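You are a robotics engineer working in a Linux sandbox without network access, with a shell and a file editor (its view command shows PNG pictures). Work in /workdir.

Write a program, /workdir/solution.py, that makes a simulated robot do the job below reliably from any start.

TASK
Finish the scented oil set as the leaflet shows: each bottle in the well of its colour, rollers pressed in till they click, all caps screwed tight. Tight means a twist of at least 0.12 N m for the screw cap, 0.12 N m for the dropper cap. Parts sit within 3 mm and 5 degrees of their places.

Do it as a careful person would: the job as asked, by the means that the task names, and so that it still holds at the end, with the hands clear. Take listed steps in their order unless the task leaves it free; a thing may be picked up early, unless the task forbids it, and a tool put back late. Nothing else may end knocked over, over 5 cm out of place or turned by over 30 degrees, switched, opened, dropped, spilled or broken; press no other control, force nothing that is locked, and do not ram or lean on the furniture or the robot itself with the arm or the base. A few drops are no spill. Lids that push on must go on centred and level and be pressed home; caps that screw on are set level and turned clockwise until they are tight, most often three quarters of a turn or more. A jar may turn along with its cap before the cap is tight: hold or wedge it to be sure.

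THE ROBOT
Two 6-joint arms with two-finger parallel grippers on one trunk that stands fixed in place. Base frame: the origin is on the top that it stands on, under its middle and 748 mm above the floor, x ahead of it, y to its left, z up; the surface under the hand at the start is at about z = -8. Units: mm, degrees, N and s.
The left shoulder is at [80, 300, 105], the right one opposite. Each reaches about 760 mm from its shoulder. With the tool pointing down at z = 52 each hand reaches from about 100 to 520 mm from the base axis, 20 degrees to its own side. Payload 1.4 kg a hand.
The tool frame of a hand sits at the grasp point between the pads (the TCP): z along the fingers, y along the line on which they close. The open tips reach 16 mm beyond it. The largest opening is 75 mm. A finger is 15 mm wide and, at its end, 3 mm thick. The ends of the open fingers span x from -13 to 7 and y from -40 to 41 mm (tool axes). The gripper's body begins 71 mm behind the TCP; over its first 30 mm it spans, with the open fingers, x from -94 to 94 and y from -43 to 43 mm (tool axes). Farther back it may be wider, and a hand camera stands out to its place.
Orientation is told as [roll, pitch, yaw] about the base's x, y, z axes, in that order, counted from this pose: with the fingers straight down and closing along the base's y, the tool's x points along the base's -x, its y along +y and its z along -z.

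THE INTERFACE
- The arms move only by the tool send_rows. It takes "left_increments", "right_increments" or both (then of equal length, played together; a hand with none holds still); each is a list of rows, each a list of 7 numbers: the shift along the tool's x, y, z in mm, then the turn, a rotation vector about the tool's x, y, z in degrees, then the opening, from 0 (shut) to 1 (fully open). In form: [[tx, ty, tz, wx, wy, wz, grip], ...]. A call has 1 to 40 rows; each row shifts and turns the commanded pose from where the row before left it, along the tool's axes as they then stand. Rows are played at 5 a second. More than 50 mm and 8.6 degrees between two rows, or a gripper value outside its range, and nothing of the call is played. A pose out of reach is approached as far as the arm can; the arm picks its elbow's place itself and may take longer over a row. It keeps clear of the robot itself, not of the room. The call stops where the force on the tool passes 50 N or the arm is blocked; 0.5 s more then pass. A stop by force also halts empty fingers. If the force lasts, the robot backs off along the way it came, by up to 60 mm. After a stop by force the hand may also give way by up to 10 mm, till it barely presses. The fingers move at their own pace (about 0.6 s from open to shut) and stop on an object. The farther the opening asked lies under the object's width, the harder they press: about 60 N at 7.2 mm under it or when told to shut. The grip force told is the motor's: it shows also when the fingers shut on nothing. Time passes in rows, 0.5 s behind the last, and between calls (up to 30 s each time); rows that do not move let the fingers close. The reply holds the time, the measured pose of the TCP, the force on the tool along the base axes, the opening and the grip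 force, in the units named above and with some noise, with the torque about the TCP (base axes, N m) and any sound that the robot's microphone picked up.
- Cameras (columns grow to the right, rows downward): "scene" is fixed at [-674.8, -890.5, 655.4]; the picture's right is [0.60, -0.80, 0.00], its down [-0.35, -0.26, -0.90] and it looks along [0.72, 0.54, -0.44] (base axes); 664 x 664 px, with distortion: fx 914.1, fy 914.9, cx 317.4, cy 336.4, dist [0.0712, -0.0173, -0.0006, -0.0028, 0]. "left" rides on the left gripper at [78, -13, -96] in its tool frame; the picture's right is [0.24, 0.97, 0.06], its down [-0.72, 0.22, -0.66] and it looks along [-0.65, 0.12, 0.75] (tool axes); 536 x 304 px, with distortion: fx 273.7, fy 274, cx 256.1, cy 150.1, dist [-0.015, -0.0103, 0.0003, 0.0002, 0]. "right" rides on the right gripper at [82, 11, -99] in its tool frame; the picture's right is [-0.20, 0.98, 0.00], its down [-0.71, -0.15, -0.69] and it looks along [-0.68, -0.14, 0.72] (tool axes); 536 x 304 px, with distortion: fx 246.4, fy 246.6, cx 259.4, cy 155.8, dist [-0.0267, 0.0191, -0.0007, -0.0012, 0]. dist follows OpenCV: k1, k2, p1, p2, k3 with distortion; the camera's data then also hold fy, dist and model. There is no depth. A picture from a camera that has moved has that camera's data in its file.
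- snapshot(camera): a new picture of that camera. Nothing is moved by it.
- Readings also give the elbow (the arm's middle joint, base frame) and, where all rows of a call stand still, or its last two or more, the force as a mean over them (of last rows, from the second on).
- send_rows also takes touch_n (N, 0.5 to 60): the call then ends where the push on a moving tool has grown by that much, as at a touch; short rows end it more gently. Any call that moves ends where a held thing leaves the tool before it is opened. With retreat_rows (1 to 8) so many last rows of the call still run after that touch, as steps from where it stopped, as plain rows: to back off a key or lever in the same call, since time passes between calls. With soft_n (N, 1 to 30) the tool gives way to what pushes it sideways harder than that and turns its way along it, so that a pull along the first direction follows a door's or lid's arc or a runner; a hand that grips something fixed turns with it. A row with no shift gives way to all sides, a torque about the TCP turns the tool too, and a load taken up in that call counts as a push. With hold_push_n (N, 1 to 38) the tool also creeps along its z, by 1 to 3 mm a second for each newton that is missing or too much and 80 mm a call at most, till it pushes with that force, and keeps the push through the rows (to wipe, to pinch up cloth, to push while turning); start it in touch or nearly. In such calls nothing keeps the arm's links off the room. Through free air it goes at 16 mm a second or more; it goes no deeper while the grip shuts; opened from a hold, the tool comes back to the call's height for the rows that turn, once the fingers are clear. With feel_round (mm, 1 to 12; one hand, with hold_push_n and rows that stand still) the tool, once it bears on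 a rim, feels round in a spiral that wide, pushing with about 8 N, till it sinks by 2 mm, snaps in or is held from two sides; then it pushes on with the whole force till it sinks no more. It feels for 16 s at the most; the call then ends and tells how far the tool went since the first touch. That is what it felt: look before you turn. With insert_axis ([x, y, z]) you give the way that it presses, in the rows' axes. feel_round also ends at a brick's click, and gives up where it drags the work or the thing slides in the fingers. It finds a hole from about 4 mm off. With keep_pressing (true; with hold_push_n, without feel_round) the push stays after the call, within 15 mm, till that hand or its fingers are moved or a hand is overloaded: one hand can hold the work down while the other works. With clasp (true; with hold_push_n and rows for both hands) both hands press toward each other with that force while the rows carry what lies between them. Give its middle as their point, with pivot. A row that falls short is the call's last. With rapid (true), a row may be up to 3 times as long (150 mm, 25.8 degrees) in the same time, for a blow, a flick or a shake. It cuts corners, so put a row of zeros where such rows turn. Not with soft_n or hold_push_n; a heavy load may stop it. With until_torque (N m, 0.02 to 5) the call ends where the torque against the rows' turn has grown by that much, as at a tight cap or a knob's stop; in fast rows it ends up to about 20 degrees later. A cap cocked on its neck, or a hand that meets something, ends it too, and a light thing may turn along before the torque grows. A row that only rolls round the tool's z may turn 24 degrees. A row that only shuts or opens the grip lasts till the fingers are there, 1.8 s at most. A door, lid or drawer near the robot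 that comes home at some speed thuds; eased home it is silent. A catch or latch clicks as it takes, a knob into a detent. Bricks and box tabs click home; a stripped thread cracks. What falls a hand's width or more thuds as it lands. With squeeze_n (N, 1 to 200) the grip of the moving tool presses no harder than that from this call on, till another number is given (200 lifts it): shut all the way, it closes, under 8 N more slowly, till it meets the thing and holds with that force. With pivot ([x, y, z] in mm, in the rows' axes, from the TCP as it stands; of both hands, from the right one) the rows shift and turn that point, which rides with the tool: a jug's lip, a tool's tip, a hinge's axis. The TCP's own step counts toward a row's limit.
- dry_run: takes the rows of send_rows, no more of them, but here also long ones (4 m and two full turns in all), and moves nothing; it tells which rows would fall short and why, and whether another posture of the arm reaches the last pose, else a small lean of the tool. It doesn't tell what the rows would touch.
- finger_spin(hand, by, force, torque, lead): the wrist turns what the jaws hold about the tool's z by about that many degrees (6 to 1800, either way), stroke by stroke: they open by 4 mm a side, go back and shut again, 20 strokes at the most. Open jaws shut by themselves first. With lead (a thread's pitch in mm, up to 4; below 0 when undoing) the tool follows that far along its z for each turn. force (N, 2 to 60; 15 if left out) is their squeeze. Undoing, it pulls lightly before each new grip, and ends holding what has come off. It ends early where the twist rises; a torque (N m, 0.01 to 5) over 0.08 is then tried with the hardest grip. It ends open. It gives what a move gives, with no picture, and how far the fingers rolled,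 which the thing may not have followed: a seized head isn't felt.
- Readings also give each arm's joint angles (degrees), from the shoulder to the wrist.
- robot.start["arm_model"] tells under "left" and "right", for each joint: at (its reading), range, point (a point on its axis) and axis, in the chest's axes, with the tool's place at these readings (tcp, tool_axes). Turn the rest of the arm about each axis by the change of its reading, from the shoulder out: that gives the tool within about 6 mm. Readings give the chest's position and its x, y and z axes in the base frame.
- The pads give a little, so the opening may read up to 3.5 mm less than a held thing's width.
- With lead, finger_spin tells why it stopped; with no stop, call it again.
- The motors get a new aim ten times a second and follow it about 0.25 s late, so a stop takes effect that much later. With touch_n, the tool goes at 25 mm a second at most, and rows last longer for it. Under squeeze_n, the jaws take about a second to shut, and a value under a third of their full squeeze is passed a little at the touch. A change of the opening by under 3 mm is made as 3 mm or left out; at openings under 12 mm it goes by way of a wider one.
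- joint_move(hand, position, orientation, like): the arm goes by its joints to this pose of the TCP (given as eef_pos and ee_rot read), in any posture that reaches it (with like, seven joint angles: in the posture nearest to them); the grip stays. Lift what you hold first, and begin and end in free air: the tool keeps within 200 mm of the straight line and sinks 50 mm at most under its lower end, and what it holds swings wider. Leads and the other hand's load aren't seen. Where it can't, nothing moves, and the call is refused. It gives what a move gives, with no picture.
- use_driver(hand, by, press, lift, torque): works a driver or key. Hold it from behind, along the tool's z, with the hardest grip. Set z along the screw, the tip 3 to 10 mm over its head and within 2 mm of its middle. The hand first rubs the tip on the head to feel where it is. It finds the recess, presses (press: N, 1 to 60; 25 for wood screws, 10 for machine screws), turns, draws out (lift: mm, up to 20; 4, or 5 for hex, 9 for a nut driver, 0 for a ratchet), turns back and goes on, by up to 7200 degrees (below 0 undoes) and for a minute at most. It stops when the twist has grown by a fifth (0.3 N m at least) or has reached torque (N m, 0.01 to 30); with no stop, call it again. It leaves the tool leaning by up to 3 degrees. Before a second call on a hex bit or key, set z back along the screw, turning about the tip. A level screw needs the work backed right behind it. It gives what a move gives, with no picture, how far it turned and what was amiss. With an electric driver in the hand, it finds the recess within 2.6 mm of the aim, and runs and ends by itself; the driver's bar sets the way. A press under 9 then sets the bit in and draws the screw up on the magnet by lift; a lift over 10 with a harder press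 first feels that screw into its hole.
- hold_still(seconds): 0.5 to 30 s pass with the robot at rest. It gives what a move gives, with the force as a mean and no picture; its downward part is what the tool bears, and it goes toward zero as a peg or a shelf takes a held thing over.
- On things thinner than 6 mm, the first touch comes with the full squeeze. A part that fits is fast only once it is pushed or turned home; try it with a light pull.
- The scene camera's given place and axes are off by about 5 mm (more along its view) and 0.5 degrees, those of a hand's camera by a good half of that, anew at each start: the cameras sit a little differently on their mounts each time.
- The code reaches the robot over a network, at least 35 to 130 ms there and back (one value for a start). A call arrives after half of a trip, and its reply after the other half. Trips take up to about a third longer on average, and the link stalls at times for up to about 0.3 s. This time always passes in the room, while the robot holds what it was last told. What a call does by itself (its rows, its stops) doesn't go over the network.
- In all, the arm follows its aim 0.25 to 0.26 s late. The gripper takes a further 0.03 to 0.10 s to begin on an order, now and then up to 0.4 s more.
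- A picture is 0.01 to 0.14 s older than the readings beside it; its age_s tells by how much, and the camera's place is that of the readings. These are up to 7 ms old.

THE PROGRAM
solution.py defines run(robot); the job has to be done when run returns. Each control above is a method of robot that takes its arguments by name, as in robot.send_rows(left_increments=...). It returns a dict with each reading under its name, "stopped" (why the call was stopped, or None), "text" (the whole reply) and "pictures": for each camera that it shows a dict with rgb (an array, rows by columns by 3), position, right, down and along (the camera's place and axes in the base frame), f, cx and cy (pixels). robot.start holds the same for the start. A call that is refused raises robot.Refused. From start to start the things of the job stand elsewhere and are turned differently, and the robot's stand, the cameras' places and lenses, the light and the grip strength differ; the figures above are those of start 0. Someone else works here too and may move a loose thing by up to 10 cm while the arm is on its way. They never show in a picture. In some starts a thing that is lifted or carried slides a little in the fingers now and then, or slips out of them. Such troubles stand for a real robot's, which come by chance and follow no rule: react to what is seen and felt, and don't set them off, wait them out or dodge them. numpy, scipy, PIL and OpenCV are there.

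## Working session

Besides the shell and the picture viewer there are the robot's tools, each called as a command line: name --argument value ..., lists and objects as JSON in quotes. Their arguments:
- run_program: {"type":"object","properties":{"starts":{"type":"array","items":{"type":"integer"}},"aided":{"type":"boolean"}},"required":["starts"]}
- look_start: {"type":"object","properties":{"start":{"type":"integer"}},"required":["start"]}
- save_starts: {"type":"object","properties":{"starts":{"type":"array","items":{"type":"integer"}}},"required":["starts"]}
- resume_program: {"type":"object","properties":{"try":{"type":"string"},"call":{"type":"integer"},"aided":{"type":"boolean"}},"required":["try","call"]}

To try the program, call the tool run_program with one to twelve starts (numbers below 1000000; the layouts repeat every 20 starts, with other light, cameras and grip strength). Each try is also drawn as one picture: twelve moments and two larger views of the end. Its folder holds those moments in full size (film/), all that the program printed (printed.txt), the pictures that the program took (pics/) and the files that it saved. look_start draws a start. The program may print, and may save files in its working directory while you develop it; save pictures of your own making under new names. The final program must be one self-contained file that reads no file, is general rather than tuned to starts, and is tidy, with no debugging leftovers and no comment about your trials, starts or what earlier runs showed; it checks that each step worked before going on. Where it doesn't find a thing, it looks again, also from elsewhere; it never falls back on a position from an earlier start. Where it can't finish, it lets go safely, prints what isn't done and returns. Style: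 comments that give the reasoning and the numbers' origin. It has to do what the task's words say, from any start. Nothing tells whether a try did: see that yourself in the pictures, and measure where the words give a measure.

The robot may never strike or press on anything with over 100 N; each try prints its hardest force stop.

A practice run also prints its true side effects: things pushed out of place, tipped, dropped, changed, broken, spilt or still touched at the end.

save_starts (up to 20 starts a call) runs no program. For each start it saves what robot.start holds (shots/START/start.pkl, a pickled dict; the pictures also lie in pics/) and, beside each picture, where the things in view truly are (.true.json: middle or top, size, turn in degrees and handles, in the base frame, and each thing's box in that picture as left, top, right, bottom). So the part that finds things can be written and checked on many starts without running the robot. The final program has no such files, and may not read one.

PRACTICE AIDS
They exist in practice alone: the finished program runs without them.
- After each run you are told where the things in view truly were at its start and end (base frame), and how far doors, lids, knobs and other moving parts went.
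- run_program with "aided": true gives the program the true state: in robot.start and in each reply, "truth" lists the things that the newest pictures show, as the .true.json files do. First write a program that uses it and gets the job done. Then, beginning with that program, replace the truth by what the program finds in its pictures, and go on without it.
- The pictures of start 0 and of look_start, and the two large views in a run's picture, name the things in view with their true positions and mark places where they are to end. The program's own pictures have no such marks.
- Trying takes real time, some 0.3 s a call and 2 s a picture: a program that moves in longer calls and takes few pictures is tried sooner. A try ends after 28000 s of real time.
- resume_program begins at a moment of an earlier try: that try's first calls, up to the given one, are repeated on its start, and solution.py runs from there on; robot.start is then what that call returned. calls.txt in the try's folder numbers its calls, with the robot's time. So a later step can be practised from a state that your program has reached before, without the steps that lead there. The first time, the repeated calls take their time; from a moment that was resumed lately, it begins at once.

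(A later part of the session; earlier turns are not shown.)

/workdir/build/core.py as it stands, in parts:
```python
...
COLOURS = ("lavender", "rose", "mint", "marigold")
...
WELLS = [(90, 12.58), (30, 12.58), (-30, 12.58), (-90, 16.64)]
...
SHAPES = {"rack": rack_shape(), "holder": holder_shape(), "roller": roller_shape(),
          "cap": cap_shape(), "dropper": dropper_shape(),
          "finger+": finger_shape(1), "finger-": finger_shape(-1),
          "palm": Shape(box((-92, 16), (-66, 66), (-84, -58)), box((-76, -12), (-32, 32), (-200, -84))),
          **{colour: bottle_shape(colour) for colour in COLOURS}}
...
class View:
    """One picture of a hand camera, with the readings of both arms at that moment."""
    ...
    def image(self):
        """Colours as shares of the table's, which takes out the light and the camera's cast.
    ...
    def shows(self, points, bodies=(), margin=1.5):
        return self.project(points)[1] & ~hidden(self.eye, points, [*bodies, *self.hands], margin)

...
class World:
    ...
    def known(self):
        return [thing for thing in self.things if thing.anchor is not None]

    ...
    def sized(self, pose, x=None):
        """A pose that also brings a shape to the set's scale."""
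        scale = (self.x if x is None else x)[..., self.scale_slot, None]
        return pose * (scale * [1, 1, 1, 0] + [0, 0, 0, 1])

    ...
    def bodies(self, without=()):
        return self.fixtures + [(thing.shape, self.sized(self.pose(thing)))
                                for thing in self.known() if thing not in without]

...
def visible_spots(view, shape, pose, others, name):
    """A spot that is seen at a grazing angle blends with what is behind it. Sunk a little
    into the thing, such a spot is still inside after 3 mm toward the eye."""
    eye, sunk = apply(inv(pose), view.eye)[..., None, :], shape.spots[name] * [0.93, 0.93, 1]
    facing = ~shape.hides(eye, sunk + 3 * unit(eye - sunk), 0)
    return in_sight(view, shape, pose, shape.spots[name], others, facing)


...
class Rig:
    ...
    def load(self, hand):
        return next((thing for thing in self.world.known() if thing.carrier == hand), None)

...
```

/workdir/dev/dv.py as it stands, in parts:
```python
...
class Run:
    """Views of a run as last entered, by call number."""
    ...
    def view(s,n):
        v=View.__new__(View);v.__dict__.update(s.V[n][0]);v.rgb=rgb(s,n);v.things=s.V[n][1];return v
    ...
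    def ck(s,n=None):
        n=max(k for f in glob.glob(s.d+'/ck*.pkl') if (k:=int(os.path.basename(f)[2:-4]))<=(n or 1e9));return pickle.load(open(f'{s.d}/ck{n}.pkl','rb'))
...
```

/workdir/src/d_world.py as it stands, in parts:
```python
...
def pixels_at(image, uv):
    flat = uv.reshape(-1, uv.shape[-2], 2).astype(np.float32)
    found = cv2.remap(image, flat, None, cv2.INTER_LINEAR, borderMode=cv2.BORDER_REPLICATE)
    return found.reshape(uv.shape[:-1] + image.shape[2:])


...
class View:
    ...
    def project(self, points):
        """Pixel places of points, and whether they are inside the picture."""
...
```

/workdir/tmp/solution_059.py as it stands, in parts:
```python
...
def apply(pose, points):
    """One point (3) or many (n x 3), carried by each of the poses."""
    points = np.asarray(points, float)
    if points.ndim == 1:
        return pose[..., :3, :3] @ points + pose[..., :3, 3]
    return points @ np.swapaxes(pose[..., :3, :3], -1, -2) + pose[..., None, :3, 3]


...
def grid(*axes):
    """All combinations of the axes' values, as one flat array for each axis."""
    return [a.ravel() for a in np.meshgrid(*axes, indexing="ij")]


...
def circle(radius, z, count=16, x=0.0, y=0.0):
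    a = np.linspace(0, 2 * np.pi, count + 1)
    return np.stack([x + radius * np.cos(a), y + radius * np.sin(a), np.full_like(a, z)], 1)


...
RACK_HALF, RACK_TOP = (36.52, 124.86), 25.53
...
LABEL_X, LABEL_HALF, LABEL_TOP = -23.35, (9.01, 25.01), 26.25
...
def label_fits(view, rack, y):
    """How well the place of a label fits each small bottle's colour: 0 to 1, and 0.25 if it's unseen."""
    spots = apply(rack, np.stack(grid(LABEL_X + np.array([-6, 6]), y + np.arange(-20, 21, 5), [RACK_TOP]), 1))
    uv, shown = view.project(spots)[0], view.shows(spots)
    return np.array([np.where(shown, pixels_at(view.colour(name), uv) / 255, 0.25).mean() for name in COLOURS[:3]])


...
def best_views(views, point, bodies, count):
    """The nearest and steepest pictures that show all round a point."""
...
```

```bash
cd /workdir && cp tmp/solution_059.py solution.py; grep -v "agree\|  fit\|fingers" runs/061_start532/log.txt | tail -8; sed -n 75,90p src/d_world.py; cat > tmp/lb.py <<'E'
import sys;sys.path[:0]=['/workdir/build','/workdir/dev']
from go import *
core.log=lambda *a:None
R=Run(sys.argv[1]);pose=[p for k,p,c in R.V[max(R.V)][1] if k=='rack'][0]
views=[R.view(n) for n in sorted(R.V) if 21<n<130]
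bv=best_views(views,apply(pose,[LABEL_X,30,RACK_TOP]),[],6)
ims=[]
for v in bv:
    im=v.rgb.copy()
    for y in (90,30,-30,-90):
        spots=apply(pose,np.stack(grid(LABEL_X+np.array([-6,6]),y+np.arange(-20,21,5),[RACK_TOP]),1));uv=v.project(spots)[0]
        t=np.median(pixels_at(v.image,uv),0);h=cv2.cvtColor(t[None,None].astype(np.float32),cv2.COLOR_RGB2HSV)[0,0]
        print(y,h.round(2),label_fits(v,pose,y).round(2),end=' | ')
        for u in uv[::4]: cv2.circle(im,tuple(u.round().astype(int).tolist()),1,(0,0,0),-1)
    print();ims.append(im)
cv2.imwrite('tmp/a.png',np.vstack([np.hstack(ims[i:i+2]) for i in (0,2,4)])[...,::-1])
E
python3 tmp/lb.py runs/061_start532
```

```text
121   finger 0.67 84 [0. 0. 0.]
121   finger 0.73 51 [0. 0. 0.]
121   finger 0.71 84 [0. 0. 0.]
121   finger 0.74 57 [0.52 0.36 0.33]
121   finger 0.74 84 [0. 0. 0.]
121 holder 0.6 0.61
121 labels [0.94 0.02 0.02 0.38 0.01 0.   0.   0.   0.79]
121 CHECKPOINT END real 155 cpu 26

    def colour(self, name):
        """How well each pixel fits a colour (0 to 255)."""
        hue, leeway, saturation, brightness = TINTS[name]
        levels = np.arange(256)
        fits = np.dstack([ramp(np.abs((levels * 360 / 256 - hue + 180) % 360 - 180), leeway + 15, leeway),
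                          ramp(levels / 255, *saturation), 255 * ramp(levels / 160, *brightness)])
        return functools.reduce(np.multiply, cv2.split(cv2.LUT(self.tints, fits.astype(np.float32))))

    def project(self, points):
        """Pixel places of points, and whether they are inside the picture."""
        local = apply(inv(self.pose), points)
        x, y = np.moveaxis(local[..., :2] / np.maximum(local[..., 2:], 1), -1, 0)
        k1, k2, p1, p2, k3 = self.distortion
        r2 = np.minimum(x * x + y * y, 3)  # the lens model folds back outside the picture
        bulge = 1 + r2 * (k1 + r2 * (k2 + r2 * k3))
90 [252.77   0.39   0.84] [0.71 0.1  0.1 ] | 30 [299.73   0.32   0.94] [0.58 0.   0.  ] | -30 [125.22   0.24   0.65] [0.08 0.08 0.56] | -90 [13.49  0.07  0.29] [0.25 0.25 0.25] | 
90 [262.26   0.28   0.8 ] [0.42 0.19 0.19] | 30 [303.91   0.34   0.83] [0.29 0.01 0.  ] | -30 [106.69   0.25   0.44] [0.   0.   0.85] | -90 [14.17  0.52  0.73] [0.   0.37 0.  ] | 
90 [252.91   0.4    0.87] [0.96 0.01 0.01] | 30 [300.2    0.32   0.94] [0.61 0.   0.  ] | -30 [126.97   0.25   0.67] [0.08 0.08 0.56] | -90 [7.81 0.12 0.37] [0.25 0.25 0.25] | 
90 [252.97   0.37   0.8 ] [0.58 0.14 0.14] | 30 [303.76   0.3    0.9 ] [0.28 0.01 0.  ] | -30 [118.59   0.21   0.59] [0.   0.   0.77] | -90 [10.32  0.43  0.87] [0.22 0.27 0.22] | 
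90 [256.28   0.36   0.8 ] [1. 0. 0.] | 30 [306.72   0.31   0.89] [0.18 0.07 0.  ] | -30 [112.88   0.28   0.58] [0.   0.   0.88] | -90 [14.24  0.51  0.81] [0.   0.27 0.  ] | 
90 [254.62   0.38   0.78] [1. 0. 0.] | 30 [301.6   0.3   0.8] [0.37 0.   0.  ] | -30 [111.71   0.25   0.55] [0.   0.   0.82] | -90 [12.13  0.49  0.91] [0.  0.5 0. ] | 
```

View /workdir/tmp/a.png

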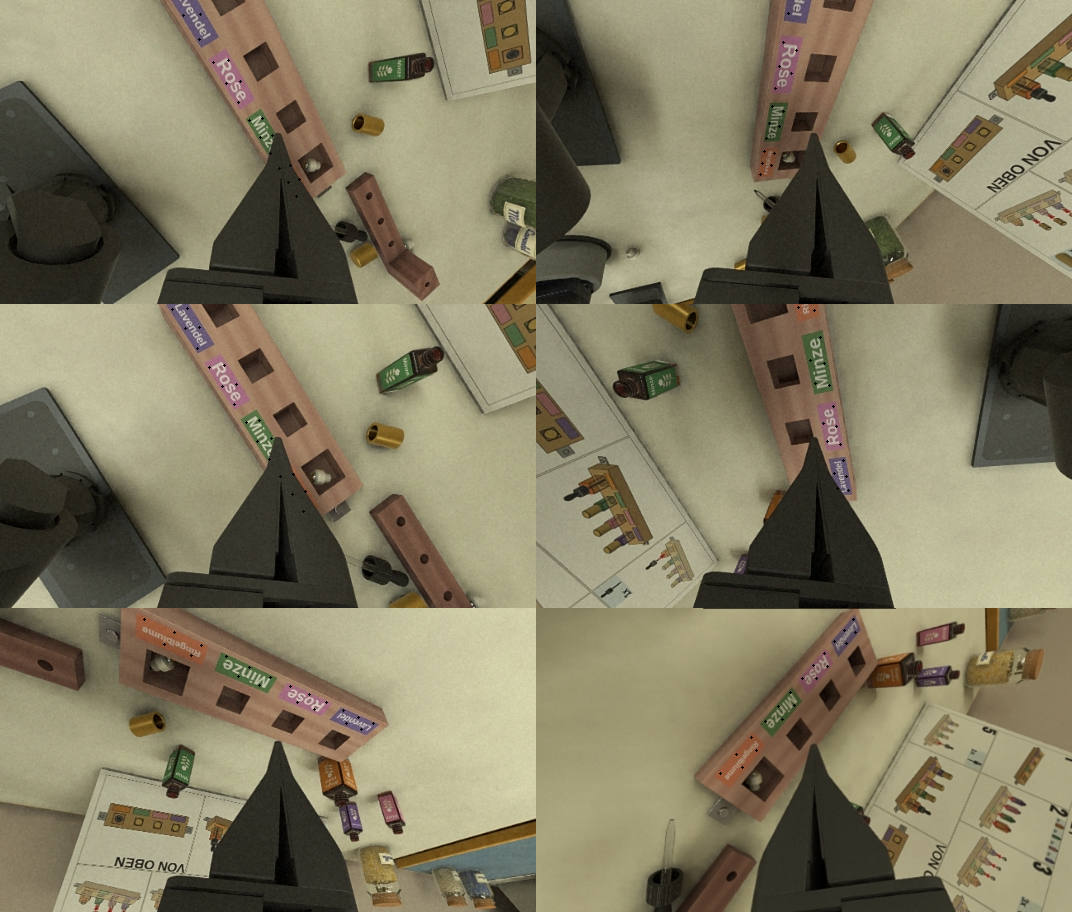

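```bash
cd /workdir && cat > tmp/hu.py <<'E'
import sys;sys.path[:0]=['/workdir/build','/workdir/dev']
from go import *
core.log=lambda *a:None
D={}
for d in sorted(glob.glob('/workdir/runs/0[23456]*_start*')):
    if os.path.exists(d+'/views.pkl') and os.path.exists(d+'/rec.pkl') and not os.path.exists(d+'/from.txt'): D[d.split('start')[-1]]=d
print(len(D),list(D))
E
python3 tmp/hu.py; ls shots | wc -l; ls shots | tr '\n' ' '; ls shots/* | head; sed -n 1,200p dev/dv.py | grep -n "class Run" -A32; sed -n 158,192p src/c_shapes.py; sed -n 135,272p src/g_survey.py
```

```text
81 ['0', '16', '3', '5', '1', '4', '7', '8', '22', '24', '28', '30', '31', '33', '21', '25', '27', '29', '34', '26', '32', '35', '37', '38', '39', '40', '41', '43', '46', '47', '49', '52', '58', '61', '63', '64', '67', '70', '72', '75', '78', '62', '65', '68', '71', '73', '74', '221', '222', '224', '225', '226', '228', '229', '231', '232', '233', '237', '238', '241', '242', '245', '246', '251', '252', '254', '258', '259', '266', '272', '286', '500', '518', '519', '515', '516', '521', '524', '526', '529', '532']
42
0 1 10 11 12 13 14 15 16 17 18 19 2 20 21 22 23 24 25 26 27 28 29 3 30 31 32 33 34 35 36 37 38 39 4 5 532 533 6 7 8 9 shots/0:
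pics
start.pkl

shots/1:
pics
start.pkl

shots/10:
pics
90:class Run:
91-    """Views of a run as last entered, by call number."""
92-    def __init__(s,d):
93-        s.d=d if '/' in d else '/workdir/runs/'+d;s.R=records(s.d);s.V={}
94-        with open(s.d+'/views.pkl','rb') as f:
95-            while True:
96-                try: n,v,t=pickle.load(f);s.V[n]=(v,t)
97-                except (EOFError,pickle.UnpicklingError): break
98-        s.log=[l.rstrip() for l in open(s.d+'/log.txt')]
99-    def view(s,n):
100-        v=View.__new__(View);v.__dict__.update(s.V[n][0]);v.rgb=rgb(s,n);v.things=s.V[n][1];return v
101-    def world(s,n):
102-        class W:
103-            def bodies(_): return [(SHAPES[k],p) for k,p,c in s.V[n][1]]
104-        return W()
105-    def crop(s,n,p=None,half=40,out=300,over=True):
106-        v=s.view(n)
107-        if p is None: p=v.hands[2 if v.hand=='left' else 5][1][:3]@[0,0,25,1]
108-        if isinstance(p,str): p=v.hands[2 if p=='left' else 5][1][:3]@[0,0,20,1]
109-        im=crop(v,p,half,out,s.world(n) if over else None);cv2.putText(im,str(n),(3,14),0,.45,(0,255,255));return im
110-    def full(s,n,sc=1):
111-        im=cv2.resize(rgb(s,n)[::-1,::-1,::-1],None,fx=sc,fy=sc,interpolation=cv2.INTER_AREA);cv2.putText(im,str(n),(3,14),0,.45,(0,255,255));return im
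112-    def ck(s,n=None):
113-        n=max(k for f in glob.glob(s.d+'/ck*.pkl') if (k:=int(os.path.basename(f)[2:-4]))<=(n or 1e9));return pickle.load(open(f'{s.d}/ck{n}.pkl','rb'))
114-def stream(p):
115-    out=[]
116-    with open(p,'rb') as f:
117-        while True:
118-            try: out.append(pickle.load(f))
119-            except (EOFError,pickle.UnpicklingError): return out
120-def aims(R,hand,cmd=None):
121-    """(n, aims of all rows, q after, reply, request) for each call that moves the hand."""
122-    out=[]

def bottle_shape(colour):
    half, shoulders, neck, top, label, low, high = BIG_BOTTLE if colour == "marigold" else SMALL_BOTTLE
    body = [rectangle(half, half, 0), rectangle(half, half, shoulders), circle(NECK_RADIUS, neck)]
    shape = Shape(Solid(np.vstack(body)), step=2.5)
    shape.lathe((NECK_RADIUS, neck), (NECK_RADIUS, top))
    shape.rim(6.75, top)
    corner = half - 0.54  # the edges are rounded
    for face in QUARTERS:
        shape.line(apply(face, [(corner, corner, 3), (corner, corner, shoulders), (corner, -corner, shoulders)]))
        shape.line(apply(face, [(half, label, low), (half, label, high), (half, -label, high),
                                (half, -label, low), (half, label, low)]))
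    margins = np.stack(grid([half], [2.5 - label, label - 2.5], [16, 28, 34, 39]), 1)  # beside the label's print
    shape.spots[colour] = apply(QUARTERS, margins).reshape(-1, 3)
    shape.spots["dark"] = np.vstack([circle(half - 2.5, neck - 1, 8), circle(NECK_RADIUS, top - 4, 8)])
    return shape


def roller_shape():
    plug = (4.3, -PLUG_LENGTH), (PLUG_RADIUS, -7.2), (PLUG_RADIUS, 0)
    head = (ROLLER_RADIUS, 0), (ROLLER_RADIUS, 7.73), (5.7, 9.3)
    ball = (5, 9.3), (3.1, 11.9), (0.5, 12.8)
    shape = Shape(step=1.2)
    for profile in (plug, head, ball):
        shape.lathe(*profile)
    for radius, z in (plug[0], (PLUG_RADIUS, -0.1), head[0], head[1], ball[0]):
        shape.rim(radius, z)
    shape.spots["pale"] = np.vstack([circle(ROLLER_RADIUS, z, 10) for z in (2, 5.5)]
                                    + [circle(PLUG_RADIUS, -5, 10)])
    return shape


def cap_shape():
    shape = Shape()
    shape.lathe((CAP_RADIUS, 0), (CAP_RADIUS, CAP_LENGTH))
    found = match([view], thing.shape, poses, world.bodies([thing]), reach, 0.5, view.pose[:3, :2].T)
    world.surprise = 0  # DEV
    if found.count >= 15 and found.score > SEEN:
        if not world.fit(view, thing, found.pose, SURPRISE) and found.score > PLAIN:  # then it has shifted
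            world.put(thing, world.own_pose(thing), thing.spread, thing.carrier)
            world.fit(view, thing, found.pose, SURPRISE)
    log("  track", view.hand, thing.kind, np.array([found.score, found.edges, found.colour]), int(found.count), round(world.surprise), as_six(inv(rigid(pose)) @ world.pose(thing)))  # DEV
    return found.score if found.count >= 15 else None


def swap_ends(world, views, thing):
    """A cap's outline is the same both ways round. But at the open end, the middle is half as
    bright as the rim or less. Turns the cap round if the pictures say so, and returns whether."""
    if thing.kind != "cap":
        return False
    pose, votes = world.sized(world.pose(thing)), 0.0
    for view, (z, outward) in itertools.product(views, ((0, -1), (CAP_LENGTH, 1))):
        facing = outward * unit(view.eye - apply(pose, z * Z)) @ pose[:3, 2]
        rings = apply(pose, np.vstack([circle(radius, z, 24) for radius in (10, 7, 4)]))
        uv, shown = view.project(rings)
        shown = (shown & ~hidden(view.eye, rings, world.bodies([thing]) + view.hands)).reshape(3, -1).all(0)
        if facing > 0.25 and shown.mean() > 0.6:
            levels = np.log(pixels_at(view.image, uv).mean(1) + 0.03).reshape(3, -1)[:, shown]
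            votes += outward * facing * (np.clip(np.median(levels[0]) - np.median(levels[1:]), 0, 0.7) - 0.25)
    log("  ends", votes)  # DEV
    if votes > 0.08:
        swapped = world.own_pose(thing) @ shift(z=world.scale * CAP_LENGTH) @ turn("x", 180)
        world.put(thing, swapped, thing.spread, thing.carrier)
    return votes > 0.08


def observe(rig, hand):
    """A new picture, with the arm's calibration brought up to date by the rack and the holder."""
    view = rig.look(hand)
    for thing in rig.world.known():
        if thing.kind in ("rack", "holder"):
            fit_rack(rig.world, thing, view, PLAIN, SURPRISE)
    return view


def views_round(rig, point, distances, slant=38):
    """Pictures of a point from one side after another, for as long as more are asked for.
    `slant` is the best angle of sight from the vertical."""
    world, sides = rig.world, []
    headroom = max([0] + [LOW_HEADROOMS.get(thing.kind, HEADROOM) for thing in world.things if thing.anchor is None])
    for hand in sorted(SIDE, key=lambda hand: abs(norm(shoulder(hand) - point) - 280)):
        rig.park(OTHER[hand])
        q, eyes = rig.viewpoints(hand, point, distances, slant + np.array([-26, -10, 2, 14]))
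        shown = np.mean([~hidden(spot, eyes, world.bodies(), -1) for spot in point + circle(8, 0, 6)], 0)
        while len(q):
            unlike = np.min([angle_between(eyes - point, side) for side in sides] + [70 + 0 * shown], 0)
            merits = (7 * shown + unlike / 15 - np.abs(angle_between(eyes - point, Z) - slant) / 15
                      - norm(eyes - point) / 40 - norm(q - rig.arms[hand].q) / 200 + rig.whim(len(q)))
            if not rig.go_to_best(hand, q, np.where(unlike > 10, merits, -np.inf), headroom):
                break
            view = observe(rig, hand)
            sides.append(view.eye - point)
            yield view


def confirm(rig, thing, ground):
    """Look closely whether such a thing rests over a point, and if so, enter its pose. One picture
    may be spoilt by glare or by something in the way."""
    world, kind, views, misses = rig.world, thing.kind, [], 0
    poses, point, slant = resting_poses(world, kind, ground, 10), ground + LOOKS[kind][1] * Z, 38
    if is_hole(ground):
        point, slant = ground + 26 * Z, 14
    for view in itertools.islice(views_round(rig, point, [165, 195, 235, 290, 360], slant), 5):
        found = best_pose([view], kind, poses, world.bodies(), 13, 1.0)
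        log("confirm", kind, point.round(), np.array([found.score, found.edges, found.colour]), int(found.count), (apply(found.pose, MIDDLE[kind] * Z) - point).round(), round(heading(found.pose[:3, 2])))  # DEV
        if found.score < 0.75 * FOUND:
            misses += 1 if views or found.score > 0.4 * FOUND else 2
            if misses > 1:
                break
            continue
        views.append(view)
        if len(views) > 2 and (found := best_pose(views, kind, poses, world.bodies(), 13, 1.0)).score > FOUND:
            if (ground[2] or kind != "roller") and not is_real(world, views, kind, found):
                continue
            world.put(thing, rigid(found.pose), ON_TABLE)
            for earlier in views[::-1]:
                world.enter(earlier)
                track(world, earlier, thing)
            swap_ends(world, views, thing)
            rig.catch_up()
            return True
    return False


def try_guesses(rig, things, found, most):
    """Look at some guesses for lost things of one kind. Returns whether all are found then."""
    lost, tried = [thing for thing in things if thing.anchor is None], []
    for guess in found:
        ground = ground_of(things[0].kind, guess.pose)
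        in_vain = sum(norm(ground - other) < 10 for other in rig.vain[things[0].kind])
        if lost and len(tried) < most and all(norm(ground - other) > 13 for other in tried) and in_vain < 2:
            if confirm(rig, lost[-1], ground):
                tried.append(np.append(rig.world.middle(lost.pop())[:2], ground[2]))
            else:
                tried.append(ground)
                rig.vain[things[0].kind].append(ground)
    return not lost


def find(rig, things, views, off_table=True):
    """Find the lost ones among things of one kind, from the likely places in some pictures."""
    world, kind = rig.world, things[0].kind
    count = 24 if kind == "roller" else 10  # many pale spots pass for a roller
    return (all(thing.anchor is not None for thing in things)
            or try_guesses(rig, things, guesses(world, kind, views, count), 4 + len(things))
            or off_table and try_guesses(rig, things, guesses_off_table(world, kind, views), 2 + len(things)))


def views_into_corners(rig):
    """Pictures of what the rack, the holder and the robot's feet hide in a sweep."""
    world = rig.world
    points = [apply(world.pose(thing), y * Y)
              for thing in world.known() if thing.kind in ("rack", "holder") for y in (80, -80)]
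    points += [np.array([90.0, y, 0]) for y in (-130, 130)]
    return [view for point in points
            for view in itertools.islice(views_round(rig, point + 62 * Z, [210, 260, 320], 24), 3)]


def find_again(rig, things):
    """Look for the first of some lost things: where it was, round there, then everywhere."""
    views = []
    if (place := things[0].last_seen) is not None:
        if confirm(rig, things[0], place):
            return
        views = list(itertools.islice(views_round(rig, place + 30 * Z, [310, 360], 26), 5))
        if find(rig, things[:1], views):
            return
    offset = rig.random.uniform(-10, 10)
    views += sweep(rig, "left", offset) + sweep(rig, "right", offset)
    if not find(rig, things, views, off_table=False) and not find(rig, things, views + views_into_corners(rig)):
        del rig.vain[things[0].kind][::2]  # one of these may be right after all
```

```bash
cd /workdir && sed -n 1,30p src/e_find.py; sed -n 160,357p src/e_find.py; grep -n "^def match" -A48 src/d_world.py | head -90
```

```text
# ----------------------------------------------------------------------------------------
# Finding things whose place isn't known yet.
# ----------------------------------------------------------------------------------------
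CELL = 3.0  # mm, of the map of the table that the arms can reach
MAP = np.stack(np.meshgrid(np.arange(-90, 750, CELL), np.arange(-810, 810, CELL), [0.0],
                           indexing="ij"), -1)[:, :, 0]
# How things show on the map: their colour, its height over the table and its width.
LOOKS = {"table": ("white", 0, 0), "holder": ("wood", 16, 45), "roller": ("white", 8, 15),
         "cap": ("gold", 12, 21), "dropper": ("black", 12, 21), **{name: (name, 30, 24) for name in COLOURS}}

# How far a resting thing's axis is from upright. A roller may tip onto its ball, a dropper onto its bulb.
TILTS = {"roller": (90, 134, 0), "cap": (90, 0, 180), "dropper": (90, 97), **dict.fromkeys(COLOURS, (90, 0))}


def on_map(values, points):
    cells = np.round((points - MAP[0, 0])[..., :2] / CELL).astype(int)
    return values[tuple(np.moveaxis(np.clip(cells, 0, np.subtract(values.shape, 1)), -1, 0))]


def from_above(view, image, height):
    """A picture laid flat on the map, as if all that it shows were at this height."""
    uv, inside = view.project(MAP + height * Z)
    return pixels_at(image, uv).astype(np.float32), inside


def peaks(score, count, apart):
    """The places of the map's best scores."""
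    size = 2 * int(apart / CELL) + 1
    rows, columns = np.nonzero((score == cv2.dilate(score, np.ones((size, size)))) & (score > 0))
    order = np.argsort(-score[rows, columns])[:count]
    for shape, pose in bodies:
        bare |= shape.solids[0].gap(apply(inv(pose), MAP + Z)) < 25
    local = apply(inv(rack), MAP)
    bare |= (np.abs(local[..., 0]) < 140) & (np.abs(local[..., 1] + 110) < 290)  # round rack and holder
    for hand in SIDE:
        bare |= norm((MAP - shoulder(hand))[..., :2]) < 125  # the arm can't see its own foot
    inside = ndimage.distance_transform_edt(ndimage.distance_transform_edt(~bare, CELL) < 42, CELL) > 49
    pieces = ndimage.label(inside)[0]
    inside = pieces == on_map(pieces, rack[:3, 3])
    return ndimage.distance_transform_edt(inside, CELL) - ndimage.distance_transform_edt(~inside, CELL) - 10


def set_down(kind, axes, yaws):
    """Poses with these axes, turned by the yaws, that touch the table with their middle over the origin."""
    pose = shift(*-axes[:3, 3]) @ axes @ shift(z=-MIDDLE[kind])
    return turn("z", yaws) @ shift(z=-apply(pose, SHAPES[kind].bounds.corners)[:, 2].min()) @ pose


def ground_of(kind, pose):
    """The point of the ground over which a thing rests."""
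    lowest = apply(pose, SHAPES[kind].bounds.corners)[:, 2].min()
    return np.append(apply(pose, MIDDLE[kind] * Z)[:2], lowest.round(1))


def resting_poses(world, kind, ground, step):
    """The ways in which a thing can rest over a point of the ground. In a hole it may lean anyhow."""
    step /= {"holder": 4, "dropper": 3}.get(kind, 1)  # a long thing's ends swing far with a small turn
    if kind == "holder":
        return world.sized(shift(*ground)) @ turn("z", np.arange(-60, 61, step))
    poses = []
    for tilt in np.linspace(0, 180, 9) if is_hole(ground) else TILTS[kind]:
        period = 360 if tilt % 180 else 90 if kind in COLOURS else 1
        poses.append(set_down(kind, turn("y", tilt), np.arange(0, period, step)))
    return world.sized(shift(*ground)) @ np.concatenate(poses)


def is_hole(ground):
    """The floors of wells and holes are the only ground between the table and 15 mm."""
    return 0 < ground[2] < 10


def perches(world, kind):
    """Ground off the table: the holes and the tops of rack and holder, and the arms' foot plates."""
    holes = {"dropper": [(0, TOWER_HOLE, TOWER_TOP - PIPETTE_LENGTH)],
             "roller": [(0, y, BAR_TOP - PLUG_LENGTH) for y in BAR_HOLES]}
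    top = zip(*grid([-24, 0, 24], np.arange(-112, 114, 25), [RACK_TOP]))
    own = {"rack": [(WELL_X, y, WELL_FLOOR) for y, _ in WELLS] + list(top),
           "holder": holes.get(kind, []) + [(0, y, BAR_TOP) for y in range(-42, 90, 25)]}
    plates = [apply(pose, np.stack(grid([-28, 0, 28], [-94, -66, 66, 94], [15]), 1)) for _, pose in ROBOT_BASE[1:]]
    return np.vstack(plates + [apply(world.sized(world.pose(thing)), own[thing.kind])
                               for thing in world.known() if thing.kind in own])


def shows_pale(views, mouth, half):
    """Whether something pale lies in a well. The brightest tenth of an empty well has at most 0.7
    of the brightness of the wood round it; with a roller in it, 1.2."""
    across, votes = np.arange(2.5 - half, half - 2.4), []
    patches = apply(mouth, np.stack(grid(across, across, [0]), 1)), apply(mouth, circle(1.42 * half + 2, 0))
    for view in sorted(views, key=lambda view: -unit(view.eye - mouth[:3, 3])[2])[:6]:
        inside, wood = (pixels_at(view.image, view.project(patch)[0])[view.shows(patch)] for patch in patches)
        if len(inside) > 0.7 * len(patches[0]) and len(wood) > 6:
            votes.append(np.percentile((inside / np.median(wood, 0)).max(1), 90))
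    log("  pale", np.array(votes))  # DEV
    return np.sum(np.greater(votes, 0.85)) > len(votes) / 3


def stands_out(views, kind, found, bodies):
    """Print and edges can pass for a thing. But a true one differs from the ground that it hides,
    which other pictures show. A phantom does by a fifth, or by a half if it fits poorly."""
    shape, pose, ratios = SHAPES[kind], found.pose, [np.ones(10)]
    points = apply(pose, np.vstack(list(shape.spots.values())) * [0.6, 0.6, 1])
    for view in views:
        table = view.eye + (points - view.eye) * view.eye[2] / (view.eye[2] - points[:, 2:])
        passages = [solid.passage(apply(inv(place), view.eye), apply(inv(place), table), 0)
                    for body, place in bodies for solid in body.solids]
        nearest = np.max([leaves.min(1) * (enters < leaves.min(1)) for enters, leaves in passages], 0)
        ground, own = table + nearest[:, None] * (view.eye - table), pixels_at(view.image, view.project(points)[0])
        seen = view.shows(points, bodies, 0)
        for other in views:
            both = seen & other.shows(ground, [(shape, pose)]) & other.shows(ground, bodies, -0.5)
            ratio = (own + 0.08) / (pixels_at(other.image, other.project(ground)[0]) + 0.08)
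            ratios.append(np.maximum(ratio, 1 / ratio).max(1)[both])
    log("  stands", found.score, np.median(np.concatenate(ratios)), len(np.concatenate(ratios)))  # DEV
    return found.score * (np.median(np.concatenate(ratios)) - 1) > 0.12


def is_real(world, views, kind, found):
    """Check a find, as edges also fit by chance. It doesn't serve for a roller on the white table."""
    rack = world.sized(world.pose(next(thing for thing in world.known() if thing.kind == "rack")))
    for y, half in WELLS:
        mouth = rack @ shift(WELL_X, y, RACK_TOP)
        foot = apply(inv(mouth), ground_of(kind, found.pose))
        if np.abs(foot[:2]).max() < half + 8 and foot[2] < -10 and shows_pale(views, mouth, half):
            return True
    return stands_out(views, kind, found, world.bodies())


def shaded_roller(eye, points, pose):
    """How bright a roller looks from the eye through each point, on a darker table and on a
    brighter one. Light comes from above, the steel ball and the ledge round the plug are darker,
    and the roller keeps light off the table."""
    ground = eye + (points - eye) * eye[2] / (eye[2] - points[..., 2:])
    level, nearest = np.array([0.8, 0.98])[:, None, None], np.zeros(points.shape[:-1])
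    for radius, z in ((8.3, 5), (5, -4.5)):
        centre = apply(pose, z * Z)
        level = level * (1 - 0.6 * np.minimum(radius ** 2 * centre[2] / norm(ground - centre) ** 3, 1))
    for solid, (paleness, ledge) in zip(SHAPES["roller"].solids, ((1, 0), (1, 0.15), (0.8, 0))):
        enters, leaves = solid.passage(apply(inv(pose), eye), apply(inv(pose), ground), 0)
        faces = (paleness - ledge * (solid.planes[:, 2] < -0.9)) * (0.58 + 0.4 * solid.planes[:, :3] @ pose[2, :3])
        front = leaves.min(-1) > np.maximum(enters, nearest)
        level[:, front], nearest[front] = faces[leaves.argmin(-1)[front]], leaves.min(-1)[front]
    return level


def match_shading(views, poses, bodies, reach, cell):
    """A roller is white on white, and its edges can be too faint to search by. So its shading
    is correlated with the pictures, which are laid flat at its height for that."""
    def detail(level, valid):
        both = np.dstack([np.log(level + 0.1) * valid, valid + 1e-6]).astype(np.float32)
        fine, coarse = (cv2.GaussianBlur(both, (0, 0), blur) for blur in (1.15, 5 / cell))
        return 0.2 * np.tanh(5 * (fine[..., 0] / fine[..., 1] - coarse[..., 0] / coarse[..., 1])) * valid

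    def sums(patch, weights):
        return cv2.matchTemplate(patch.astype(np.float32), weights.astype(np.float32), cv2.TM_CCORR)

    centre, border = apply(poses[0], MIDDLE["roller"] * Z), round(reach / cell)
    half = round(21 / cell) + border
    plane = centre + cell * np.moveaxis(np.mgrid[-half:half + 1, -half:half + 1, :1], 0, -1)[:, :, 0]
    inner, middles = (plane[cut:-cut, cut:-cut] for cut in (border, half - border))
    scores = np.zeros((len(poses), 2, *middles.shape[:2]))
    for view in views:
        uv, free = view.project(plane)
        free[free] = ~hidden(view.eye, (plane + 7 * unit(plane - view.eye))[free], bodies + view.hands, 2.5)
        patch = detail(pixels_at(view.image, uv).min(2), free)
        window = ramp(norm(np.cross(inner - centre, unit(view.eye - centre))), 20, 14)
        energy = sums(patch ** 2 + 0.01 ** 2, window)  # with a floor for the grain
        for both, pose in zip(scores, poses):
            for score, level in zip(both, shaded_roller(view.eye, inner, pose)):
                expected = detail(level, np.ones_like(window))
                own_energy = sums(0.85 + 0.15 * free, window * expected ** 2)
                score += sums(patch, window * expected) / np.sqrt(energy * own_energy) / len(views)
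    scores *= room_at(middles, bodies) > 4
    best = np.unravel_index(scores.argmax(), scores.shape)
    return Match(max(scores[best], 0) ** 2, shift(*middles[best[2:]] - centre) @ poses[best[0]], 0, 0, 0)


def best_pose(views, kind, poses, bodies, reach, step, close=True):
    """Search by shifting the poses over the table, first coarsely and then finely."""
    if kind != "roller" or ground_of(kind, poses[0])[2] > 2:
        rough = match(views, SHAPES[kind], poses, bodies, reach, step, every=3)
        return match(views, SHAPES[kind], variants(kind, rough.pose, np.arange(-8, 9, 2)), bodies, 3, 0.6)
    rough = match_shading(views, poses, bodies, reach, 0.75 * step)
    if not close:
        return rough
    fine = match(views, SHAPES[kind], variants(kind, rough.pose, np.arange(-9, 10, 3)), bodies, 3, 0.6)
    both = 1.45 * np.sqrt(rough.score * fine.score)  # scaled to score as other things do
    return (fine if fine.score > SEEN else rough)._replace(score=both)


def best_views(views, point, bodies, count):
    """The nearest and steepest pictures that show all round a point."""
    around = point + circle(11, 0, 4)

    def worth(view):
        return view.shows(around, bodies).mean() ** 2 * view.pose[2, 3] / norm(view.eye - point) ** 3

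    ranked = sorted(zip(map(worth, views), range(len(views))), reverse=True)
    return [views[k] for value, k in ranked[:count] if value > 0]


def guesses(world, kind, views, count):
    """Where such a thing may be, apart from those that are known: the best guesses first."""
    bodies, (_, height, width) = world.bodies(), LOOKS[kind]
    likely = table_maps(views, bodies, [kind])[kind]
    spot, around = (cv2.GaussianBlur(likely, (0, 0), share * width / CELL) for share in (0.3, 0.9))
    # Right by the free table's end no hand has room; but a tall thing smears the map.
    vacant = (room_at(MAP + height * Z, bodies) > 3) & (world.table > 25 - 2.3 * height)
    vacant &= np.min([norm(MAP - shoulder(hand)) for hand in SIDE], 0) < 680
    (reach, step), found = (75, 3) if kind == "holder" else (0.45 * height + 4.5, 1.7), []
    for strength, seed in peaks((spot - around - 0.005) * vacant, count, width):
        poses = resting_poses(world, kind, seed, 30 if kind == "roller" else 12)
        shown_in = best_views(views, seed + (height + 6) * Z, bodies, 4)
        guess = best_pose(shown_in, kind, poses, bodies, reach, step, close=False)
        found.append((guess.score * strength ** 0.35, guess))
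    return [guess for _, guess in sorted(found, key=lambda pair: -pair[0]) if guess.score > 0.15]


def guesses_off_table(world, kind, views):
    """The same for the few places off the table, where colour alone doesn't tell."""
    bodies, found = world.bodies(), []
    for ground in perches(world, kind):
        shown_in = best_views(views, ground + max(LOOKS[kind][1] + 6, 32 - ground[2]) * Z, bodies, 8)
        guess = best_pose(shown_in[:3], kind, resting_poses(world, kind, ground, 18), bodies, 14, 1.75)
        if guess.score > 0.7 * SEEN and is_real(world, shown_in, kind, guess):
            found.append(guess)
    return sorted(found, key=lambda guess: -guess.score)


453:def match(views, shape, poses, others, reach, step, axes=(X, Y), every=1):
454-    """Try each pose, shifted along two axes, against the edges and colours of the pictures."""
455-    steps = step * np.arange(-round(reach / step), round(reach / step) + 1)
456-    shifts = np.stack(grid(steps, steps)).astype(np.float32)
457-    names = ["edges", *shape.spots]
458-    sums = {name: np.zeros((len(poses), shifts.shape[1])) for name in names}
459-    counts = {name: np.zeros((len(poses), 1)) for name in names}
460-    for view, name in itertools.product(views, names):
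461-        if name == "edges":
462-            edges, shown = visible_edges(view, shape, poses, others + view.hands, every)
463-            points = apply(poses, edges[..., :3])[shown]
464-            directions = (edges[..., 3:] @ np.swapaxes(poses[:, :3, :3], 1, 2))[shown]
465-            uv, across = view.across(points, directions)
466-            maps, layer = view.edge_maps, np.round(heading(across) / 22.5).astype(int) % 8
467-        else:
468-            shown = visible_spots(view, shape, poses, others + view.hands, name)
469-            points = apply(poses, shape.spots[name])[shown]
470-            uv = view.project(points)[0]
471-            maps, layer = view.colour(name), np.zeros(len(uv), int)
472-        moves = np.stack([view.project(points + axis)[0] - uv for axis in axes], -1)
473-        u, v = (np.clip(moves[:, k].astype(np.float32) @ shifts + (uv[:, k, None] + 0.5).astype(np.float32),
474-                        0, view.size[k] - 1).astype(np.int32) for k in (0, 1))
475-        values = maps.ravel()[(layer[:, None] * view.size[1] + v) * view.size[0] + u]
476-        owner = np.arange(len(poses))[:, None] == np.nonzero(shown)[0]
477-        sums[name] += owner.astype(np.float32) @ values / 255
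478-        counts[name] += shown.sum(1, keepdims=True)
479-    edges = sums["edges"] / (counts["edges"] + 8)  # a few points can fit by chance
480-    colour = np.ones_like(edges)
481-    for name in shape.spots:
482-        colour *= (sums[name] + 2.4) / (counts[name] + 3)  # what is unseen counts as 0.8
483-    score = edges * np.sqrt(colour)
484-    best = np.unravel_index(score.argmax(), score.shape)
485-    pose = shift(*(shifts[:, best[1]] @ np.array(axes))) @ poses[best[0]]
486-    return Match(score[best], pose, edges[best], colour[best], counts["edges"][best[0], 0])
487-
488-
489-
490-
```

```bash
cd /workdir && cat > tmp/hu.py <<'E'
import sys;sys.path[:0]=['/workdir/build','/workdir/dev']
from go import *
core.log=lambda *a:None
D={}
for d in sorted(glob.glob('/workdir/runs/0[23456]*_start*')):
    if os.path.exists(d+'/views.pkl') and os.path.exists(d+'/rec.pkl') and not os.path.exists(d+'/from.txt'): D[d.split('start')[-1]]=d
def hsv(px):
    if len(px)<5: return [np.nan]*3
    return cv2.cvtColor(np.median(px,0)[None,None].astype(np.float32),cv2.COLOR_RGB2HSV)[0,0]
out={}
for s,d in list(D.items())[int(sys.argv[1])::2]:
  try:
    R=Run(d);n0=min(int(os.path.basename(f)[2:-4]) for f in glob.glob(d+'/ck*.pkl'));job=R.ck(n0);w=job.world
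    views=[R.view(n) for n in sorted(R.V) if 21<n<=n0]
    pose=w.sized(w.pose(job.rack));row={}
    def meas(pts,bodies,f=None):
        px=[np.zeros((0,3))]
        for v in best_views(views,pts.mean(0)+(0 if f is None else 35*Z),bodies,6):
            sh=v.shows(pts,bodies) if f is None else f(v)
            px.append(pixels_at(v.image,v.project(pts)[0])[sh])
        return hsv(np.vstack(px))
    wells=job.wells or dict(zip(COLOURS,[(0,y) for y,_ in WELLS]))
    for c in COLOURS:
        row['L'+c]=meas(apply(pose,np.stack(grid(LABEL_X+np.array([-6,6]),wells[c][1]+np.arange(-20,21,5),[RACK_TOP]),1)),[])
    row['wood']=meas(apply(pose,np.stack(grid([5,15,25],[60,0,-55],[RACK_TOP]),1)),[])
    for t in w.known():
        if t.kind in COLOURS or t.kind in('cap','holder'):
            nm={'cap':'gold','holder':'wood'}.get(t.kind,t.kind);sh=SHAPES[t.kind];p=w.sized(w.pose(t));b=w.bodies([t])
            row[t.kind]=meas(apply(p,sh.spots[nm]),b,lambda v:visible_spots(v,sh,p[None],b+v.hands,nm)[0])
    row['table']=hsv(np.vstack([v.rgb[::9,::9].reshape(-1,3) for v in views[:30]])/255)
    out[s]=row
  except Exception as e: print(s,repr(e)[:80])
pickle.dump(out,open(f'/workdir/tmp/hu{sys.argv[1]}.pkl','wb'))
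E
(python3 tmp/hu.py 0 & python3 tmp/hu.py 1; wait) 2>&1 | tail -8
cat > tmp/hu2.py <<'E'
import pickle,numpy as np
o={**pickle.load(open('/workdir/tmp/hu0.pkl','rb')),**pickle.load(open('/workdir/tmp/hu1.pkl','rb'))};print(len(o))
np.set_printoptions(suppress=True,linewidth=170,precision=2)
K=['Llavender','Lrose','Lmint','Lmarigold','wood','lavender','rose','mint','marigold','cap','holder','table'];H=[]
for k in K:
    a=np.array([r.get(k,[np.nan]*3) for r in o.values()],float);m=np.nanmedian(a[:,0]);a[:,0]=(a[:,0]-m+180)%360-180+m;H.append(a[:,0])
    print(k,*[np.nanpercentile(a[:,i],[0,5,50,95,100]).round(2 if i else 0) for i in range(3)])
H=np.array(H);ok=np.isfinite(H).all(0);print(np.corrcoef(H[:,ok]))
for a,b in((1,0),(6,5),(5,0),(6,1),(7,2),(8,3)): print(K[a],K[b],np.nanpercentile(H[a]-H[b],[0,5,50,95,100]).round())
E
python3 tmp/hu2.py
```

```text
252 KeyError(24)
258 KeyError(24)
266 KeyError(24)
286 KeyError(24)
518 KeyError(24)
515 KeyError(24)
521 KeyError(24)
526 KeyError(24)
1
Llavender [254. 254. 254. 254. 254.] [0.38 0.38 0.38 0.38 0.38] [0.82 0.82 0.82 0.82 0.82]
Lrose [304. 304. 304. 304. 304.] [0.31 0.31 0.31 0.31 0.31] [0.89 0.89 0.89 0.89 0.89]
Lmint [113. 113. 113. 113. 113.] [0.27 0.27 0.27 0.27 0.27] [0.54 0.54 0.54 0.54 0.54]
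Lmarigold [11. 11. 11. 11. 11.] [0.48 0.48 0.48 0.48 0.48] [0.89 0.89 0.89 0.89 0.89]
wood [5. 5. 5. 5. 5.] [0.22 0.22 0.22 0.22 0.22] [0.89 0.89 0.89 0.89 0.89]
lavender [nan nan nan nan nan] [nan nan nan nan nan] [nan nan nan nan nan]
rose [nan nan nan nan nan] [nan nan nan nan nan] [nan nan nan nan nan]
mint [nan nan nan nan nan] [nan nan nan nan nan] [nan nan nan nan nan]
marigold [nan nan nan nan nan] [nan nan nan nan nan] [nan nan nan nan nan]
cap [nan nan nan nan nan] [nan nan nan nan nan] [nan nan nan nan nan]
holder [2. 2. 2. 2. 2.] [0.29 0.29 0.29 0.29 0.29] [0.61 0.61 0.61 0.61 0.61]
table [42. 42. 42. 42. 42.] [0.34 0.34 0.34 0.34 0.34] [0.5 0.5 0.5 0.5 0.5]
[[nan nan nan nan nan nan nan nan nan nan nan nan]
 [nan nan nan nan nan nan nan nan nan nan nan nan]
 [nan nan nan nan nan nan nan nan nan nan nan nan]
 [nan nan nan nan nan nan nan nan nan nan nan nan]
 [nan nan nan nan nan nan nan nan nan nan nan nan]
 [nan nan nan nan nan nan nan nan nan nan nan nan]
 [nan nan nan nan nan nan nan nan nan nan nan nan]
 [nan nan nan nan nan nan nan nan nan nan nan nan]
 [nan nan nan nan nan nan nan nan nan nan nan nan]
 [nan nan nan nan nan nan nan nan nan nan nan nan]
 [nan nan nan nan nan nan nan nan nan nan nan nan]
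 [nan nan nan nan nan nan nan nan nan nan nan nan]]
Lrose Llavender [50. 50. 50. 50. 50.]
rose lavender [nan nan nan nan nan]
lavender Llavender [nan nan nan nan nan]
rose Lrose [nan nan nan nan nan]
mint Lmint [nan nan nan nan nan]
marigold Lmarigold [nan nan nan nan nan]/workdir/tmp/hu2.py:6: RuntimeWarning: All-NaN slice encountered
  a=np.array([r.get(k,[np.nan]*3) for r in o.values()],float);m=np.nanmedian(a[:,0]);a[:,0]=(a[:,0]-m+180)%360-180+m;H.append(a[:,0])
numpy/lib/_nanfunctions_impl.py:1406: RuntimeWarning: All-NaN slice encountered
  return _nanquantile_unchecked(
numpy/lib/_function_base_impl.py:571: RuntimeWarning: Mean of empty slice.
  avg = a.mean(axis, **keepdims_kw)
numpy/_core/_methods.py:136: RuntimeWarning: invalid value encountered in divide
  ret = um.true_divide(
numpy/lib/_function_base_impl.py:3057: RuntimeWarning: Degrees of freedom <= 0 for slice
  c = cov(x, y, rowvar, dtype=dtype)
numpy/lib/_function_base_impl.py:2914: RuntimeWarning: divide by zero encountered in divide
  c *= np.true_divide(1, fact)
numpy/lib/_function_base_impl.py:2914: RuntimeWarning: invalid value encountered in multiply
  c *= np.true_divide(1, fact)
```

save_starts --starts '[1000,1001,1002,1003,1004,1005,1006,1007,1008,1009,1010,1011,1012,1013,1014,1015,1016,1017,1018,1019]'

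```text
shots/1000: start.pkl, pics/000_scene.true.json, pics/000_right.true.json, pics/000_left.true.json
shots/1001: start.pkl, pics/000_scene.true.json, pics/000_right.true.json, pics/000_left.true.json
shots/1002: start.pkl, pics/000_scene.true.json, pics/000_right.true.json, pics/000_left.true.json
shots/1003: start.pkl, pics/000_scene.true.json, pics/000_right.true.json, pics/000_left.true.json
shots/1004: start.pkl, pics/000_scene.true.json, pics/000_right.true.json, pics/000_left.true.json
shots/1005: start.pkl, pics/000_scene.true.json, pics/000_right.true.json, pics/000_left.true.json
shots/1006: start.pkl, pics/000_scene.true.json, pics/000_right.true.json, pics/000_left.true.json
shots/1007: start.pkl, pics/000_scene.true.json, pics/000_right.true.json, pics/000_left.true.json
shots/1008: start.pkl, pics/000_scene.true.json, pics/000_right.true.json, pics/000_left.true.json
shots/1009: start.pkl, pics/000_scene.true.json, pics/000_right.true.json, pics/000_left.true.json
shots/1010: start.pkl, pics/000_scene.true.json, pics/000_right.true.json, pics/000_left.true.json
shots/1011: start.pkl, pics/000_scene.true.json, pics/000_right.true.json, pics/000_left.true.json
shots/1012: start.pkl, pics/000_scene.true.json, pics/000_right.true.json, pics/000_left.true.json
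shots/1013: start.pkl, pics/000_scene.true.json, pics/000_right.true.json, pics/000_left.true.json
shots/1014: start.pkl, pics/000_scene.true.json, pics/000_right.true.json, pics/000_left.true.json
shots/1015: start.pkl, pics/000_scene.true.json, pics/000_right.true.json, pics/000_left.true.json
shots/1016: start.pkl, pics/000_scene.true.json, pics/000_right.true.json, pics/000_left.true.json
shots/1017: start.pkl, pics/000_scene.true.json, pics/000_right.true.json, pics/000_left.true.json
shots/1018: start.pkl, pics/000_scene.true.json, pics/000_right.true.json, pics/000_left.true.json
shots/1019: start.pkl, pics/000_scene.true.json, pics/000_right.true.json, pics/000_left.true.json
```

```bash
cd /workdir; ls shots/1000/pics shots/0/pics; python3 -c "
import json;print(json.dumps(json.load(open('shots/1000/pics/000_left.true.json')))[:900])"
```

```text
shots/0/pics:
000_left.json
000_left.png
000_left.true.json
000_right.json
000_right.png
000_right.true.json
000_scene.json
000_scene.png
000_scene.true.json

shots/1000/pics:
000_left.json
000_left.png
000_left.true.json
000_right.json
000_right.png
000_right.true.json
000_scene.json
000_scene.png
000_scene.true.json
{"time_s": 0.0, "things": [{"name": "lavender oil bottle", "centre": [445.0, -69.0, 25.0], "size": [23.0, 23.0, 66.0], "yaw": -160.0, "tilt": 0, "foot_top_z": [-8.0, 58.0]}, {"name": "marigold oil bottle", "centre": [388.0, 117.0, 27.0], "size": [31.0, 31.0, 70.0], "yaw": -35.0, "tilt": 0, "foot_top_z": [-8.0, 62.0], "box": [-15, -10, 59, 60]}, {"name": "roller insert", "centre": [193.0, -249.0, -1.0], "size": [15.0, 15.0, 20.0], "yaw": 6.0, "tilt": 90, "foot_top_z": [-8.0, 7.0]}, {"name": "screw cap", "centre": [123.0, -543.0, 3.0], "size": [22.0, 22.0, 29.0], "yaw": 76.0, "tilt": 90, "foot_top_z": [-8.0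, 14.0]}, {"name": "roller insert", "centre": [416.0, -208.0, -1.0], "size": [15.0, 15.0, 20.0], "yaw": -83.0, "tilt": 90, "foot_top_z": [-8.0, 7.0]}, {"name": "screw cap", "centre": [310.0, -224.0, 3.0], "size": [22.0, 22.0, 29.0], "yaw": -91.0, "tilt": 90, "foot_top_z": [-8.0, 14.0]}, 
```

```bash
cd /workdir && cat > tmp/hu3.py <<'E'
import sys;sys.path[:0]=['/workdir/build','/workdir/dev']
from go import *
import json
np.set_printoptions(suppress=True,linewidth=170,precision=2)
C={'lavender oil bottle':272,'rose oil bottle':335,'mint oil bottle':127,'marigold oil bottle':30,'screw cap':40}
O=collections.defaultdict(list);T=collections.defaultdict(list)
for d in sorted(glob.glob('/workdir/shots/*')):
    s=d.split('/')[-1];P=pickle.load(open(d+'/start.pkl','rb'))['pictures']
    for cam in('left','right'):
        v=View(cam,P[cam],None)
        try: hsv=cv2.cvtColor(v.image.astype(np.float32),cv2.COLOR_RGB2HSV)
        except Exception: continue
        for t in json.load(open(f'{d}/pics/000_{cam}.true.json'))['things']:
            if t['name'] in C and 'box' in t:
                l,tp,r,b=t['box']
                if l<0 or tp<0 or r>536 or b>304: continue
                p=hsv[tp:b,l:r].reshape(-1,3);dh=(p[:,0]-C[t['name']]+180)%360-180
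                m=(p[:,1]>.2)&(p[:,2]>.3)&(abs(dh)<60)
                if m.sum()<40: continue
                wgt=(p[:,1]*p[:,2]**2)[m];g=np.arange(-60,60);h=g[(np.exp(-((dh[m][:,None]-g)/5)**2)*wgt[:,None]).sum(0).argmax()];k=m&(abs(dh-h)<8)
                if k.sum()<25: continue
                O[t['name']].append((h+C[t['name']],*np.median(p[k,1:],0),int(s),cam=='left'));T[t['name']].append(cv2.resize(v.rgb[tp:b,l:r],(70,70)))
rows=[]
for k,a in O.items():
    a=np.array(a);i=np.argsort(a[:,0]);print(k,len(a),'sd',a[:,0].std().round(1),*[np.percentile(a[:,j],[0,5,50,95,100]) for j in range(3)]);j=np.r_[i[:7],i[-7:]];print('   ',[(int(x[3]),int(x[0])) for x in a[j]])
    rows.append(np.hstack([T[k][n] for n in j]))
cv2.imwrite('/workdir/tmp/a.png',np.vstack(rows)[...,::-1]);pickle.dump(O,open('/workdir/tmp/hu3.pkl','wb'))
E
python3 tmp/hu3.py
```

```text
mint oil bottle 9 sd 5.0 [119.  121.  130.  135.4 137. ] [0.26 0.26 0.29 0.32 0.33] [0.54 0.55 0.6  0.67 0.68]
    [(27, 119), (1009, 124), (30, 128), (10, 130), (1010, 130), (11, 132), (29, 132), (30, 128), (10, 130), (1010, 130), (11, 132), (29, 132), (31, 133), (1011, 137)]
marigold oil bottle 19 sd 4.7 [13.  26.5 32.  35.  35. ] [0.32 0.49 0.6  0.67 0.7 ] [0.36 0.6  0.83 0.94 0.96]
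    [(532, 13), (30, 28), (14, 29), (1009, 29), (2, 29), (11, 29), (533, 30), (1010, 32), (9, 32), (10, 33), (31, 34), (22, 35), (1011, 35), (1013, 35)]
screw cap 41 sd 2.3 [35. 36. 40. 43. 44.] [0.41 0.47 0.55 0.64 0.66] [0.64 0.66 0.77 0.9  0.99]
    [(1008, 35), (1008, 35), (1008, 36), (1007, 37), (34, 37), (34, 37), (15, 37), (1016, 42), (37, 42), (36, 43), (1015, 43), (22, 43), (25, 44), (2, 44)]
rose oil bottle 11 sd 5.4 [330.  330.5 339.  346.  347. ] [0.26 0.29 0.35 0.39 0.41] [0.68 0.7  0.83 1.02 1.05]
    [(3, 330), (532, 331), (1003, 333), (1012, 335), (18, 336), (29, 339), (38, 339), (18, 336), (29, 339), (38, 339), (12, 339), (32, 344), (1018, 345), (23, 347)]
lavender oil bottle 13 sd 2.2 [261.  262.2 265.  268.8 270. ] [0.28 0.28 0.36 0.4  0.42] [0.55 0.56 0.62 0.76 0.78]
    [(532, 261), (16, 263), (32, 264), (1016, 264), (38, 264), (18, 265), (12, 265), (12, 265), (1009, 265), (1012, 266), (36, 266), (29, 267), (9, 268), (1018, 270)]
```

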